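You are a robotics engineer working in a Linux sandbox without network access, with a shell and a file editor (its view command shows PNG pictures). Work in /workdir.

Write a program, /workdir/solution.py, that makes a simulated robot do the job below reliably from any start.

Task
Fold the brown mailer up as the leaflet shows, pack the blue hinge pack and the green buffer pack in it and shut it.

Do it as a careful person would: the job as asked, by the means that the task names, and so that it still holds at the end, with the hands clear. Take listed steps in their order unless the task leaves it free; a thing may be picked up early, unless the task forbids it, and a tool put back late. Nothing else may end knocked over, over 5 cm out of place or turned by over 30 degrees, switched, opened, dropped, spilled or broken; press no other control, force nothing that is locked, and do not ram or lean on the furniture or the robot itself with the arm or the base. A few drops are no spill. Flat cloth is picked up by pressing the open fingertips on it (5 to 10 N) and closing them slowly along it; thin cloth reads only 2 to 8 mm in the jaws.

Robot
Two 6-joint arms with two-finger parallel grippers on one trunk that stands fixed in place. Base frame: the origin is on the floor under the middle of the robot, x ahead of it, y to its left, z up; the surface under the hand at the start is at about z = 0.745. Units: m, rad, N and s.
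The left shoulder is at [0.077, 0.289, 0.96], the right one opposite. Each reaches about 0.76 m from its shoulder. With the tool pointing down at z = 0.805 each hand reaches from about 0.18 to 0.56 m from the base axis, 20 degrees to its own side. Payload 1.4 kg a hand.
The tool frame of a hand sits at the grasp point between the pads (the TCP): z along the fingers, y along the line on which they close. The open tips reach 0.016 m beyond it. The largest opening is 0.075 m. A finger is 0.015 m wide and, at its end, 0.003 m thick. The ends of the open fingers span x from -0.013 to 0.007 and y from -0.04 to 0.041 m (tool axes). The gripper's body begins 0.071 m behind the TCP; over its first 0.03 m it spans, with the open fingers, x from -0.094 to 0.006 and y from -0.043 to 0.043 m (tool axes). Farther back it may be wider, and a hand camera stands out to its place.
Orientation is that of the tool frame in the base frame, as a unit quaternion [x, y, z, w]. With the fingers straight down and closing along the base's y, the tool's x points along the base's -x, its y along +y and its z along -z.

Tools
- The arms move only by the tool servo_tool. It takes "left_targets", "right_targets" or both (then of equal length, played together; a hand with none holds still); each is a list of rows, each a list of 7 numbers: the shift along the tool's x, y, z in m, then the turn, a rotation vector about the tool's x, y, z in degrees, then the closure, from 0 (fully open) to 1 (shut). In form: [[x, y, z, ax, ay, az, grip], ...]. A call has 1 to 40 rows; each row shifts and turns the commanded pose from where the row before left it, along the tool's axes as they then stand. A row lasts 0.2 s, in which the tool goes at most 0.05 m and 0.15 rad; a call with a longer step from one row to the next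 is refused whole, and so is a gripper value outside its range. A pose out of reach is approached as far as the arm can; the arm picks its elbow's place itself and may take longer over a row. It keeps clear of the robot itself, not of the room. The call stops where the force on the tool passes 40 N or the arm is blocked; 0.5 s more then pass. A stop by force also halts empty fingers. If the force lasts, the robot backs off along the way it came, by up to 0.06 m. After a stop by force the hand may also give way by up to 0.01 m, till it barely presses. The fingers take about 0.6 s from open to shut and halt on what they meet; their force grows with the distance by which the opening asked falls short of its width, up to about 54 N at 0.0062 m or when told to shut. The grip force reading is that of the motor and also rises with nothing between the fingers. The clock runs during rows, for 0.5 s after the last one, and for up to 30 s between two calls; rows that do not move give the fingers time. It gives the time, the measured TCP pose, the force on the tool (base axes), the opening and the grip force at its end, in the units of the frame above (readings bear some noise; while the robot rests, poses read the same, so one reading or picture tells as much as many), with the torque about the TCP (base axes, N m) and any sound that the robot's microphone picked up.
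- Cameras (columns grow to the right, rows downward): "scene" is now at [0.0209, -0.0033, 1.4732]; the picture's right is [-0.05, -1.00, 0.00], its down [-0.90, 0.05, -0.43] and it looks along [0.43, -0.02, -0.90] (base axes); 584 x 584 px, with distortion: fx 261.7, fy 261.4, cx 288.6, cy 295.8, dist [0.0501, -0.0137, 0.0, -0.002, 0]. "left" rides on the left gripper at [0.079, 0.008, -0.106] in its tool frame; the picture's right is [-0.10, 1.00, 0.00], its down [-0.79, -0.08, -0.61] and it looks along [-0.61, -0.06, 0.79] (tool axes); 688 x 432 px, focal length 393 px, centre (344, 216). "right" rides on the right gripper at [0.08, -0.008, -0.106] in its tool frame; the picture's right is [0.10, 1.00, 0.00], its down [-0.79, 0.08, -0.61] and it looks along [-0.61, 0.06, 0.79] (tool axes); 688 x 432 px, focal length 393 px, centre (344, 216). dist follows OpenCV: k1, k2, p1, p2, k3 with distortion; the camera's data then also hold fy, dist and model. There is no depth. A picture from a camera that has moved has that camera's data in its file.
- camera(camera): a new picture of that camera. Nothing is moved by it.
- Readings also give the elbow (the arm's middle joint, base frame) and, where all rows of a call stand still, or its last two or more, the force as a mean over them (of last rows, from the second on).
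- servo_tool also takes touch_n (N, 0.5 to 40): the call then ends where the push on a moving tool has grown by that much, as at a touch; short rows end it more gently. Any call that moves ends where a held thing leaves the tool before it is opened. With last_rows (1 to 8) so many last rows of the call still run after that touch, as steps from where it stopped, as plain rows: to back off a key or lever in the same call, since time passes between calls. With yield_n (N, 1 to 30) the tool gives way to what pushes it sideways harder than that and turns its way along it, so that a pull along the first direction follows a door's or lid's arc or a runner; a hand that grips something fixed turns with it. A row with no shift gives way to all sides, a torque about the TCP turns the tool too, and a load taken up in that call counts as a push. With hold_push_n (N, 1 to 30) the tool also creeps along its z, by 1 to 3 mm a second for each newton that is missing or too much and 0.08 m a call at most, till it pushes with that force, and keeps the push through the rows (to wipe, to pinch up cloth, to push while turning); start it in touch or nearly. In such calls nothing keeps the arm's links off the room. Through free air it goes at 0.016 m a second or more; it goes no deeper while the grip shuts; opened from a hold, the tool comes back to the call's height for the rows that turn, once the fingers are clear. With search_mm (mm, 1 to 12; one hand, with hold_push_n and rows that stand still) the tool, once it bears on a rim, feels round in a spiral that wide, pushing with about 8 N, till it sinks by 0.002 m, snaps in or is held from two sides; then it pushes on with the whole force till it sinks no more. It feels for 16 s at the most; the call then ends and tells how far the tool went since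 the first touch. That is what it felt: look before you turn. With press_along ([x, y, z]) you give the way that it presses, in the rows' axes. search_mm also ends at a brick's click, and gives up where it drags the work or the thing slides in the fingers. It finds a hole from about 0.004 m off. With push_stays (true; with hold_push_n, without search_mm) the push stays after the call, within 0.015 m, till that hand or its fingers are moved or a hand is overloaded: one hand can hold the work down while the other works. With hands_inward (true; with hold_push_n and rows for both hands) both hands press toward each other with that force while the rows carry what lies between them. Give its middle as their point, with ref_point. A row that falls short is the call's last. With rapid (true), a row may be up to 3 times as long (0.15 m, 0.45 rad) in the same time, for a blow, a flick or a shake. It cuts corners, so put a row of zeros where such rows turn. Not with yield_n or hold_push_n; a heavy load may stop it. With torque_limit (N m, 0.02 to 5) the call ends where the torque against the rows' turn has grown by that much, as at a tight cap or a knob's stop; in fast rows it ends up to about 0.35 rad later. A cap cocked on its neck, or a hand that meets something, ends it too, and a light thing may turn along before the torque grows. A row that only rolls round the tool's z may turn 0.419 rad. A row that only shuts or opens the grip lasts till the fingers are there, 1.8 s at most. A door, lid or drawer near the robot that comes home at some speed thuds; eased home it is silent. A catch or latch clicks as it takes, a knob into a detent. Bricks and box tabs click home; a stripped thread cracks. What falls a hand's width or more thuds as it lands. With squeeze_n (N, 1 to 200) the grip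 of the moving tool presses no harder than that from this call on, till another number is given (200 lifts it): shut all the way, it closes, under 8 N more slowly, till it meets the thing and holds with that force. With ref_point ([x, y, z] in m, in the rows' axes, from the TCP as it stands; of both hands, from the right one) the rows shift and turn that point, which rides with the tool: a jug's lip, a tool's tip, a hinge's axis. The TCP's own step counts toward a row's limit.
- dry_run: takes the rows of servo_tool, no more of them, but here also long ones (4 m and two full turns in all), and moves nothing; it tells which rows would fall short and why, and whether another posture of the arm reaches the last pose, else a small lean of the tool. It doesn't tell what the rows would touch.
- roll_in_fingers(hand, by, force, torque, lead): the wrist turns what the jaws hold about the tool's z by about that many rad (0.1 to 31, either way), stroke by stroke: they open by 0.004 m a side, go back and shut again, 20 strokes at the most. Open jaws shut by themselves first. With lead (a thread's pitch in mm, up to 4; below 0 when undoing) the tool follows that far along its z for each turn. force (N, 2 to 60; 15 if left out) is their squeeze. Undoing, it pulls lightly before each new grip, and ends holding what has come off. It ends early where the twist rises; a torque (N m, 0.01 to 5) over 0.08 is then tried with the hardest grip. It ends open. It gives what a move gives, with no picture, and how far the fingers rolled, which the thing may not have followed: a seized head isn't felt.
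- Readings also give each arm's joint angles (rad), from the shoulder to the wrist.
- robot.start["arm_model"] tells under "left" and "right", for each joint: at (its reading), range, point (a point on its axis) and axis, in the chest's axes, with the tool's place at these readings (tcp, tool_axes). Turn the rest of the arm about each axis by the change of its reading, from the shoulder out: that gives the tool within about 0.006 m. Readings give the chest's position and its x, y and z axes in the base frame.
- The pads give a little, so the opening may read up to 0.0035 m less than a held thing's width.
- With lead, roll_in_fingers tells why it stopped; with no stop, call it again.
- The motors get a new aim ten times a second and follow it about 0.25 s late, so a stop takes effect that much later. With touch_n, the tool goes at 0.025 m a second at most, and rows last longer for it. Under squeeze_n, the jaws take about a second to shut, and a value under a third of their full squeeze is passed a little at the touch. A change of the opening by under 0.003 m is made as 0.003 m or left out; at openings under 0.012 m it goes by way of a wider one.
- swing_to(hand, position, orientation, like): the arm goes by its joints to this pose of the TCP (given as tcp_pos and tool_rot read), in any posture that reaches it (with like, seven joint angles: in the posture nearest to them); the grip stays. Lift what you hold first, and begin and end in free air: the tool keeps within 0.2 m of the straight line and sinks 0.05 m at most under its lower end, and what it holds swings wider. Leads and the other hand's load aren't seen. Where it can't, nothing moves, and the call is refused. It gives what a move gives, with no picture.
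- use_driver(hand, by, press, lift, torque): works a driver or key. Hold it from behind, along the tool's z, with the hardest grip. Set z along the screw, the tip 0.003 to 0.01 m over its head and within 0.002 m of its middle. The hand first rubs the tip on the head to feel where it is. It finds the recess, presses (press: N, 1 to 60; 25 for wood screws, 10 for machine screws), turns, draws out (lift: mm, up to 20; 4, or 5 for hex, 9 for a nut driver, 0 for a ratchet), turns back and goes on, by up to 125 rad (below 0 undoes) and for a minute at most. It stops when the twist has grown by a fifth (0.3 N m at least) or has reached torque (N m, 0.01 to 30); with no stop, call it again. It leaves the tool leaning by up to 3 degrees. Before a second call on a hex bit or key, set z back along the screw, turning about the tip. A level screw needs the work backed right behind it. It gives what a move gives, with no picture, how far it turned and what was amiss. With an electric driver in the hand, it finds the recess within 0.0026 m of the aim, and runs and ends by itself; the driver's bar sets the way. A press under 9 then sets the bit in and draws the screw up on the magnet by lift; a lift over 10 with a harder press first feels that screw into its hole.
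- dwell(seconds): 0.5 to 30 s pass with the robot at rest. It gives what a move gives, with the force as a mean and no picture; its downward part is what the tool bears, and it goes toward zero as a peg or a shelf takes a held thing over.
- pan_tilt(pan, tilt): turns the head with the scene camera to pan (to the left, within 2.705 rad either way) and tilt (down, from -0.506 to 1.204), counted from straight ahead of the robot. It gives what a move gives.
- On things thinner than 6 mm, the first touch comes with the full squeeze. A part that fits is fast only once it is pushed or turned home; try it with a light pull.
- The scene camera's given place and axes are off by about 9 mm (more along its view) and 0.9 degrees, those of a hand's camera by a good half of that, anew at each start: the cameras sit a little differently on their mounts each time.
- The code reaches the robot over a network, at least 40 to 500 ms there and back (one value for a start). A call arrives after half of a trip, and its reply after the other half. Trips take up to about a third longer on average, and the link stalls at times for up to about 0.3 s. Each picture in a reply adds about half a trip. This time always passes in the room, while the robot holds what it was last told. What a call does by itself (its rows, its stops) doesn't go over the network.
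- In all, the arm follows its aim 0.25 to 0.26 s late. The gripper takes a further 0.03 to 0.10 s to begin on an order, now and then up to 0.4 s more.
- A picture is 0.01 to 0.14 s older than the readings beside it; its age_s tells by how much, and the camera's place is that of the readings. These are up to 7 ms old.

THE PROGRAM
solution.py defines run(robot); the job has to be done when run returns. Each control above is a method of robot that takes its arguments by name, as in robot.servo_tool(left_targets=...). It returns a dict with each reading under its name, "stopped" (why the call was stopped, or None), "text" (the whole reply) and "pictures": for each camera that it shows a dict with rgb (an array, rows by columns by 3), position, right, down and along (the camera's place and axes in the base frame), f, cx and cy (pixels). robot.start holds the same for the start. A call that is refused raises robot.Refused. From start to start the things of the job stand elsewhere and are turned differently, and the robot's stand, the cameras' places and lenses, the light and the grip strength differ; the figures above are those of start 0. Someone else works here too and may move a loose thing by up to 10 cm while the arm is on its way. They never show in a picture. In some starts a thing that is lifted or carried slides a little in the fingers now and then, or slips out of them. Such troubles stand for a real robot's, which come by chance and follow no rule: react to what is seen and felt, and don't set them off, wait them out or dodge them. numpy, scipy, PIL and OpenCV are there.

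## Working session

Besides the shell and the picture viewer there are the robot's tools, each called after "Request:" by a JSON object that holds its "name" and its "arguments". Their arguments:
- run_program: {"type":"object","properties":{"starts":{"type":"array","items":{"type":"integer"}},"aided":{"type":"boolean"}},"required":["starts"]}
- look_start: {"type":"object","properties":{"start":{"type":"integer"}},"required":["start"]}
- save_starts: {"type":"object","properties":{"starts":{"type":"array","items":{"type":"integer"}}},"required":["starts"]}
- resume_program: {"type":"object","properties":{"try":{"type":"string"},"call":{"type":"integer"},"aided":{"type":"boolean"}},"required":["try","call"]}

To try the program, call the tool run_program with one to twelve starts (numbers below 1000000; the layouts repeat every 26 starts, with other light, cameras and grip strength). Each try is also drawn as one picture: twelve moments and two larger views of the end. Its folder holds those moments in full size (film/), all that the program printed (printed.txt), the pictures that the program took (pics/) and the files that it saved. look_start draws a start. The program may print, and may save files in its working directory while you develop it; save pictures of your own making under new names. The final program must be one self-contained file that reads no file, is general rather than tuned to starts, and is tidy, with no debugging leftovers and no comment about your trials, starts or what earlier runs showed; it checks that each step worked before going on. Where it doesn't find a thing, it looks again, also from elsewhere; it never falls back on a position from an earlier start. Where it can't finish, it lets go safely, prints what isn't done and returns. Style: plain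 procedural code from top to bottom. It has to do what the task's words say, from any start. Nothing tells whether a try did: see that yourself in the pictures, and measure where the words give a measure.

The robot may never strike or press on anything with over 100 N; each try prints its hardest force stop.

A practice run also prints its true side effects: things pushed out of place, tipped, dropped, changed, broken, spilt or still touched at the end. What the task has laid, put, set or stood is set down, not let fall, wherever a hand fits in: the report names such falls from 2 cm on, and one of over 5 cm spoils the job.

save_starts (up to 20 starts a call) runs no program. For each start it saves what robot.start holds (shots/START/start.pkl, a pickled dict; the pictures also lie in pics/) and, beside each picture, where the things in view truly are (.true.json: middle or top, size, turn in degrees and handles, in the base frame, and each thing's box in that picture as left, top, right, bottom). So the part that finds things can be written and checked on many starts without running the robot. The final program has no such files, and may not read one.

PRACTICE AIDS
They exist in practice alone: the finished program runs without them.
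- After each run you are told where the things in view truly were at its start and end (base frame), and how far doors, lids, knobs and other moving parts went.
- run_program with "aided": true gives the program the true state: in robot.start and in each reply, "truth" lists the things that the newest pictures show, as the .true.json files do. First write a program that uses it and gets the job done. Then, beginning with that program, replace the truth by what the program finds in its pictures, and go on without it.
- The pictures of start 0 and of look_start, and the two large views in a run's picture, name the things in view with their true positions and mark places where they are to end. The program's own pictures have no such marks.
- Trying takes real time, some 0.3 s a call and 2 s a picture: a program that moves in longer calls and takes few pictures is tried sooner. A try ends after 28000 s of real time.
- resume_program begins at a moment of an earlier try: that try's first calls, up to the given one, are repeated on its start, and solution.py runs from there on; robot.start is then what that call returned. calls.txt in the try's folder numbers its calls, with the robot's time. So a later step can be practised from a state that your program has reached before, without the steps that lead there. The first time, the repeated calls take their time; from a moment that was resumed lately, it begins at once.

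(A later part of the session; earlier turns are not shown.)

```bash
cd /workdir; grep -h "^flick" runs/048_start*/log.txt | cut -c1-90 | head -12; for s in 2 7; do grep -A2 " drag " runs/048_start$s/log.txt | cut -c1-170; done; for s in 0 2; do grep -A1 -E " (upright|open|seat|up) t" runs/048_start$s/log.txt | grep -A1 -E "upright|open|seat" | cut -c1-200 | head -9; done; head -12 runs/048_start2/calls.txt; grep -A1 -E "#[0-9]+ (ear|free) " runs/048_start2/log.txt | head -16 | cut -c1-170
```

```text
flick left (95, 165) z0 2.1 err [-0.5 -1.6  5.2]
flick left (95, 165) z0 -0.3 err [-1.2 17.3  1.2]
flick left (0, 248) z0 -0.3 err [-0.3 24.3 -1.9]
flick right (0, 248) z0 29.8 err [ 0.3  2.  -0.5]
flick right (0, 248) z0 1.0 err [-0.7  1.1  2. ]
flick right (0, 248) z0 0.8 err [-1.8  0.6  3.5]
flick right (0, 248) z0 1.0 err [4.  1.5 1.5]
flick right (0, 248) z0 0.5 err [ 0.8 -0.4  5.6]
flick left (95, 165) z0 0.3 err [ 0.8 19.9 -3. ]
flick left (0, 248) z0 0.1 err [ 0.8 24.3 -0. ]
flick right (0, 248) z0 31.9 err [-2.9  4.5 -2.6]
flick right (0, 248) z0 28.9 err [0.5 5.2 0.3]
#17 drag t=40 l at [ 46.2 136.7  23.8] err [1.5 0.6 0.5] 0.3 F [0.9, 1.0, -2.0] op 1.9
     >> box [-63.    1.9   1. ] yaw 0.0 tilt 0 lbe=35
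     >> box [0.8 1.9 1. ] yaw 0.0 tilt 0 lbe=33
#38 drag t=75 r at [   7.7 -137.    22.9] err [ 0.3 -0.9 -0.4] 0.4 F [2.1, -1.0, -0.3] op 1.9
     >> box [-98.    0.3   1. ] yaw 0.0 tilt 0 rbe=35
     >> box [3.1 0.3 0. ] yaw -1.0 tilt 0 rbe=35
#122 upright t=357 l at [-4.5 91.4 23.2] err [  9.5 -13.1   9.2] 4.4 F [-0.3, 2.0, 3.8] op 8.7
     >> box [  5.9 -13.    1. ] yaw 0.0 tilt 0 B=86 F=85 Lid=-1 lI=110 lO=90 lT=70 lW=-2 lbe=90 lfe=90 rbe=65 rfe=62
#124 open t=363 l at [-7.6 97.  18.6] err [ 6.4 -7.5  4.6] 2.2 F [-0.8, 0.2, 0.4] op 29.8
     >> box [ 3. -1.  1.] yaw -1.0 tilt 0 B=85 F=85 lI=94 lO=89 lT=69 lW=-2 lbe=89 lfe=89 rbe=65 rfe=62
--
#129 seat t=376 l at [-36.6 119.2  27.2] err [-36.6  16.2 -44.8] 11.0 F [0.1, -0.8, -0.3] op 0.0
     >> box [ 23.7 -39.5  66. ] yaw 3.0 tilt 80 B=80 F=82 lI=63 lO=52 lT=45 lbe=80 lfe=81 rI=1 rO?=1 rT=1 rbe=65 rfe?=62
--
#220 upright t=591 r at [ -13.4 -106.    14.2] err [ 0.6 -1.5  0.2] 0.2 F [-0.6, -0.8, 1.1] op 0.0
#115 upright t=352 l at [-2.5 89.6 28.2] err [ 11.5 -14.9  14.2] 4.5 F [-2.2, 1.4, 6.2] op 8.9
     >> box [  9.1 -16.    0. ] yaw 0.0 tilt 0 B=86 F=85 lI=111 lO=90 lT=69 lbe=90 lfe=90 rbe=71 rfe=70
#117 open t=358 l at [-4.6 91.7 24. ] err [  9.4 -12.8  10. ] 3.5 F [0.6, 0.4, 1.9] op 30.0
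     >> box [ 7. -6.  0.] yaw 0.0 tilt 0 B=85 F=85 lI=92 lO=89 lT=70 lbe=89 lfe=89 rbe=71 rfe=70
--
#122 seat t=371 l at [-37.9 121.5  30.6] err [-37.9  18.5 -41.4] 11.4 F [0.5, -0.4, 0.4] op 0.0
     >> box [ 13.9 -26.3  67. ] yaw 2.0 tilt 86 B=86 F=82 lI=62 lO=53 lT=48 lbe=84 lfe=81 rI=1 rO?=1 rT?=1 rbe=71 rfe=70
--
#212 upright t=591 r at [ -14.7 -102.6   14.7] err [-0.7  1.9  0.7] 0.8 F [-0.2, 0.4, 0.5] op 0.0
1 3.6 s servo_tool
2 8.9 s servo_tool
3 10.9 s servo_tool
4 16.2 s servo_tool
5 17.7 s servo_tool
6 19.9 s servo_tool
7 21.5 s dwell
8 22.3 s servo_tool
9 23.4 s dwell
10 24.6 s servo_tool
11 26.2 s dwell
12 28.0 s servo_tool
#12 ear free t=28 l at [ 96.6 145.4  93.9] err [1.6 0.6 1. ] 0.3 F [-0.8, -0.4, -0.8] op 75.1
     >> box [0. 0. 0.] yaw 0.0 tilt 0 lbe=33
--
#52 ear t=175 l at [-32.8  80.   24.9] err [2.  3.6 0.1] 0.8 F [1.3, 0.8, -1.0] op 0.0
     >> box [0. 0. 0.] yaw 0.0 tilt 0 B=77 F=76 lbe=6 lfe=123 rbe=-1 rfe=-1
#55 free t=183 l at [-27.9 198.6 124. ] err [0.7 0.7 1.3] 0.5 F [0.2, -0.8, -2.5] op 0.0
     >> box [0. 0. 0.] yaw 0.0 tilt 0 B=77 F=76 lbe?=6 lfe=69 rbe=-1 rfe=-1
#57 ear t=190 l at [34.5 77.4 26.4] err [-1.7  1.  -0.3] 0.5 F [-2.1, 0.7, 1.4] op 0.0
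     >> box [0. 0. 0.] yaw 0.0 tilt 0 B=74 F=76 lbe=131 lfe=69 rbe=-1 rfe=-1
#60 free t=198 l at [ 32.6 198.5 125.6] err [0.5 0.4 1.4] 0.3 F [-1.3, -0.8, -1.4] op 0.0
     >> box [0. 0. 0.] yaw 0.0 tilt 0 B=74 F=76 lbe=74 lfe=69 rbe=-1 rfe=-1
--
#68 ear t=224 r at [-35.5 -79.1  27.1] err [ 1.4 -2.7 -0.4] 0.9 F [1.7, -0.4, -0.7] op 0.0
     >> box [0. 0. 0.] yaw 0.0 tilt 0 B=74 F=76 lbe=74 lfe=69 rbe=-1 rfe=127
#71 free t=232 r at [ -31.8 -197.4  125.1] err [0.1 0.5 0.2] 0.4 F [0.2, 0.0, -2.1] op 0.0
     >> box [0. 0. 0.] yaw 0.0 tilt 0 B=74 F=76 lbe=74 lfe=69 rbe?=-1 rfe=72
```

```bash
cd /workdir; tail -12 runs/051_start2/solution.py | cut -c1-330; echo; tail -4 runs/052_start2/solution.py | cut -c1-330; cut -c1-200 runs/051_start2/log.txt | sed 's/lI=.*lT=[0-9]* //; s/lbe=.*rT=[0-9]* //; s/ rbe.*//' | tail -44
```

```text
def tip_lid(L,s=100,y=30): return on_lid(L,V(5,y,s),ry(L)@att(-104,56,-104),1)
def lower_lid(h):
    go(h,[W(tip_lid(-8)[0]+[10,130,20],tip_lid(0)[1],1),W(tip_lid(-8)[0]+[0,60,0]),tip_lid(-8)])
    for L in (10,25,40,55,70): go(h,tip_lid(L),v=10,tag='lid %d'%L)
    dwell(10); go(h,[tip_lid(L) for L in (55,35)]+[W(tip_lid(35)[0]+[0,90,50])],tag='free')
def main(robot):
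    resume(robot); see()
    steady('right'); fold_tuck('left'); fold_wing('left'); unsteady('right'); see()
    steady('left'); fold_wing('right'); lower_lid('right'); stow('right'); shot('scene'); state()
CACHE={'261.70': b'\x80\x04\x95\x95\x04\x00\x00\x00\x00\x00\x00}\x94(\x8c\x04left\x94\x8c\x16numpy._core.multiarray\x94\x8c\x0c_reconstruct\x94\x93\x94\x8c\x05numpy\x94\x8c\x07ndarray\x94\x93\x94K\x00\x85\x94C\x01b\x94\x87\x94R\x94(K\x01K\x12\x85\x94h\x05\x8c\x05dtype\x94\x93\x94\x8c\x02f8\x94\x89\x88\x87\x94R\x94(K\x03\x8c\x01<
MODEL=pickle.loads(b'\x80\x04\x95\xad\x06\x00\x00\x00\x00\x00\x00}\x94(\x8c\x04left\x94}\x94(\x8c\x02at\x94]\x94(G?\xe2\x07Jw\x1c\x97\x0fG?\xd4\x01y|\xc3\x9f\xfdG\x00\x00\x00\x00\x00\x00\x00\x00G?\xf8\xc8\x9f@\xa2\x87\x7fG?\xf4we\xfd\x8a\xda\xbaG?\xf9B&\x80\x9dIRG?\xe2\r\x06x\xc0\x05>e\x8c\x05range\x94]\x94(]\x94(G\xc0\x04\xaa+\
RESUME=b'\x80\x04\x95\x07\x1b\x00\x00\x00\x00\x00\x00}\x94(\x8c\x03tag\x94\x8c\x04shot\x94\x8c\x01t\x94G@\x84\x80\x00\x00\x00\x00\x00\x8c\x03arm\x94}\x94(\x8c\x04left\x94BC\x08\x00\x00\x80\x04\x958\x08\x00\x00\x00\x00\x00\x00}\x94(\x8c\x04axis\x94\x8c\x16numpy._core.multiarray\x94\x8c\x0c_reconstruct\x94\x93\x94\x8c\x05numpy\x94

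    resume(robot); h='right'; enter_tuck(h); press_lid(h); state(); unsteady('left'); see(); dwell(30); state(); dwell(30); dwell(30); dwell(30); state()
CACHE={'261.70': b'\x80\x04\x95\x95\x04\x00\x00\x00\x00\x00\x00}\x94(\x8c\x04left\x94\x8c\x16numpy._core.multiarray\x94\x8c\x0c_reconstruct\x94\x93\x94\x8c\x05numpy\x94\x8c\x07ndarray\x94\x93\x94K\x00\x85\x94C\x01b\x94\x87\x94R\x94(K\x01K\x12\x85\x94h\x05\x8c\x05dtype\x94\x93\x94\x8c\x02f8\x94\x89\x88\x87\x94R\x94(K\x03\x8c\x01<
MODEL=pickle.loads(b'\x80\x04\x95\xad\x06\x00\x00\x00\x00\x00\x00}\x94(\x8c\x04left\x94}\x94(\x8c\x02at\x94]\x94(G?\xe2\x07Jw\x1c\x97\x0fG?\xd4\x01y|\xc3\x9f\xfdG\x00\x00\x00\x00\x00\x00\x00\x00G?\xf8\xc8\x9f@\xa2\x87\x7fG?\xf4we\xfd\x8a\xda\xbaG?\xf9B&\x80\x9dIRG?\xe2\r\x06x\xc0\x05>e\x8c\x05range\x94]\x94(]\x94(G\xc0\x04\xaa+\
RESUME=b'\x80\x04\x95\x0e\x1b\x00\x00\x00\x00\x00\x00}\x94(\x8c\x03tag\x94\x8c\x04shot\x94\x8c\x01t\x94G@\x89\xcefffff\x8c\x03arm\x94}\x94(\x8c\x04left\x94BJ\x08\x00\x00\x80\x04\x95?\x08\x00\x00\x00\x00\x00\x00}\x94(\x8c\x04axis\x94\x8c\x16numpy._core.multiarray\x94\x8c\x0c_reconstruct\x94\x93\x94\x8c\x05numpy\x94\x8c\x07ndarray
     >> box [2. 0. 0.] yaw -1.0 tilt 0 B?=91 F=89 Lid=1 Tuck=57 lW=99 lbe?=90 lfe?=90 rI=90 rO=90 rT=90
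#17 free t=710 l at [-14.  163.8 151.9] err [-0.1 -0.7  3.9] 0.6 F [0.8, -1.4, -0.3] op 30.0
     >> box [2. 0. 0.] yaw -1.0 tilt 0 B=90 F=89 Tuck?=56 lW=56 lbe?=90 lfe?=90 rI=90 rO=90 rT=90
#19 pushed t=716 l at [ 53.3  86.4 136.8] err [-2.8  4.7 -3.2] 1.2 F [-2.2, 2.5, 1.7] op 39.2
     >> box [2. 0. 0.] yaw -1.0 tilt 0 B?=90 F=89 Lid=-1 Tuck=56 lW=110 lbe?=90 lfe?=90 rI=90 rO=90 rT=90
#20 squeezed t=718 l at [ 59.6  75.3 137.9] err [ 2.3 10.3 -2.1] 2.3 F [-2.4, 3.2, 0.3] op 21.5
     >> box [2. 0. 1.] yaw -1.0 tilt 0 B?=90 F=89 Tuck=56 lW=141 lbe?=90 lfe?=90 rI=90 rO=90 rT=90
     >> box [ 2. -1.  1.] yaw -1.0 tilt 0 B?=90 F=89 Tuck=56 lW=141 lbe?=90 lfe?=90 rI=90 rO=90 rT=90
#22 eased t=728 l at [ 55.8 105.2 140.7] err [-0.6  0.3  0.7] 0.5 F [-1.7, -0.2, 0.4] op 44.4
     >> box [ 2. -1.  0.] yaw -1.0 tilt 0 B?=90 F=89 Tuck=56 lW=84 lbe?=90 lfe?=90 rI=90 rO=90 rT=90
#23 free t=729 l at [ 52.3 184.9 160.1] err [-1.1  0.   0.1] 0.2 F [-2.0, -0.8, -0.3] op 44.4
     >> box [ 2. -1.  0.] yaw -1.0 tilt 0 B=90 F=89 Tuck?=56 lW=84 lbe?=90 lfe?=90 rI=90 rO=90 rT=90
     >> box [0. 0. 0.] yaw -0.0 tilt 0 B?=90 F=89 Tuck=56 lW=84 lbe?=90 lfe?=90 rI=90 rO=90 rT=90
#29 steady t=747 l at [-39.4 108.5  65.7] err [-9.4  3.  -6.3] 2.3 F [-0.9, -0.5, 22.7] op 0.0
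     >> box [0. 0. 0.] yaw -0.0 tilt 0 B=90 F=89 Tuck=56 lW=84 lbe?=90 lfe?=90 rI=90 rO=90 rT=90
#31 wing t=753 r at [  64.6 -126.9  149.5] err [-1.9  2.1  1.5] 0.5 F [0.3, 0.1, 0.5] op 2.2
     >> box [0. 0. 1.] yaw -0.0 tilt 0 B=90 F=90 Tuck=56 lW=84 lbe?=90 lfe?=90 rI=90 rO=90 rT=90
#32 folded t=759 r at [ 34.4 -91.  151. ] err [-0.6  0.4  3. ] 0.6 F [-3.0, -3.4, 2.0] op 2.2
     >> box [0. 0. 0.] yaw -0.0 tilt 0 B?=90 F=90 Tuck=54 lW=84 lbe?=90 lfe?=90 rI=90 rO=90 rT=90 rW=98
#36 free t=770 r at [ -12.9 -164.3  152.1] err [1.  0.2 4.1] 0.8 F [1.7, 0.9, 0.2] op 30.0
     >> box [-1. -0.  0.] yaw -0.0 tilt 0 B=90 F=90 Tuck?=53 lW=84 lbe?=90 lfe?=90 rI=90 rO=90 rT=90 rW=54
#38 pushed t=776 r at [ 53.3 -84.8 136.6] err [-2.8 -3.  -3.4] 1.4 F [-2.9, -2.4, 0.3] op 39.2
     >> box [0. 0. 1.] yaw -0.0 tilt 0 B?=90 F=90 Lid=-2 Tuck=53 lW=84 lbe?=90 lfe?=90 rI=90 rO=90 rT=90 rW=114
#39 squeezed t=777 r at [ 57.  -71.1 137.7] err [-0.3 -6.2 -2.3] 1.6 F [-1.3, -2.7, 0.3] op 21.5
     >> box [0. 0. 1.] yaw -0.0 tilt 0 B=90 F=90 Lid=-1 Tuck=53 lW=84 lbe?=90 lfe?=90 rI=90 rO=90 rT=90 rW=145
     >> box [0. 0. 1.] yaw -0.0 tilt 0 B=90 F=90 Lid=-1 Tuck=53 lW=84 lbe?=90 lfe?=90 rI=90 rO=90 rT=90 rW=145
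#41 eased t=788 r at [  56.1 -103.6  140.9] err [-0.3  1.3  0.9] 0.5 F [-1.7, -0.4, 0.4] op 46.6
     >> box [0. 0. 0.] yaw -0.0 tilt 0 B?=90 F=90 Tuck=53 lW=84 lbe?=90 lfe?=90 rI=90 rO=90 rT=90 rW=86
#42 free t=789 r at [  52.3 -184.   160. ] err [-1.   0.8  0. ] 0.7 F [-1.3, 0.8, -0.3] op 46.6
     >> box [0. 0. 0.] yaw -0.0 tilt 0 B=90 F=90 Tuck?=53 lW=84 lbe?=90 lfe?=90 rI=90 rO=90 rT=90 rW=86
  IK short  right 0 [  95.4 -160.   188.3] [0.4 5.7] [   1.4   48.    53.9   86.3   34.7 -102.5]
#45 lid 10 t=803 r at [ 57.3 -28.5 171.2] err [3.2 1.5 1.9] 1.2 F [3.5, 0.1, -0.2] op 0.0
     >> box [0. 0. 0.] yaw -0.0 tilt 0 B=91 F=90 Lid=5 Tuck=53 lW=84 lbe?=90 lfe?=90 rI=90 rO=90 rT=90 rW=86
#46 lid 25 t=804 r at [ 41.9 -28.2 168.8] err [13.2  1.8  6. ] 3.9 F [5.0, -0.2, 0.6] op 0.0
     >> box [0. 0. 0.] yaw -0.0 tilt 0 B=91 F=90 Lid=12 Tuck=53 lW=84 lbe?=90 lfe?=90 rI=90 rO=90 rT=90 rW=86
#47 lid 40 t=805 r at [ 22.7 -28.  162.3] err [16.6  2.  12.4] 5.1 F [3.8, -1.0, 2.3] op 0.0
     >> box [0. 0. 0.] yaw -0.0 tilt 0 B=91 F=90 Lid=24 Tuck=53 lW=84 lbe?=90 lfe?=90 rI=90 rO=90 rT=90 rW=86
#48 lid 55 t=806 r at [ 18.9 -25.9 156.6] err [31.5  4.1 25.2] 9.1 F [4.4, -1.5, 2.9] op 0.0
     >> box [0. 0. 0.] yaw -0.0 tilt 0 B=91 F=90 Lid=27 Tuck=53 lW=85 lbe?=90 lfe?=90 rI=90 rO=90 rT=90 rW=86
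#49 lid 70 t=808 r at [-12.1 -24.9 124.6] err [13.6  5.1 15.7] 4.7 F [2.4, 0.4, 3.1] op 0.0
     >> box [0. 0. 0.] yaw -0.0 tilt 0 B?=91 F=90 Lid=56 Tuck=53 lW=89 lbe?=90 lfe?=90 rI=90 rO=90 rT=90 rW=88
#51 free t=821 r at [  11.9 -120.2  208. ] err [-1.4 -0.2  3.2] 0.6 F [-0.1, 0.4, -1.7] op 0.0
     >> box [0. 0. 0.] yaw -0.0 tilt 0 B=91 F=90 Lid=34 Tuck=53 lW=88 lbe?=90 lfe?=90 rI=90 rO=90 rT=90 rW=87
     >> box [0. 0. 0.] yaw -0.0 tilt 0 B=91 F=90 Lid=34 Tuck=53 lW=88 lbe?=90 lfe?=90 rI=90 rO?=90 rT=90 rW=87
```

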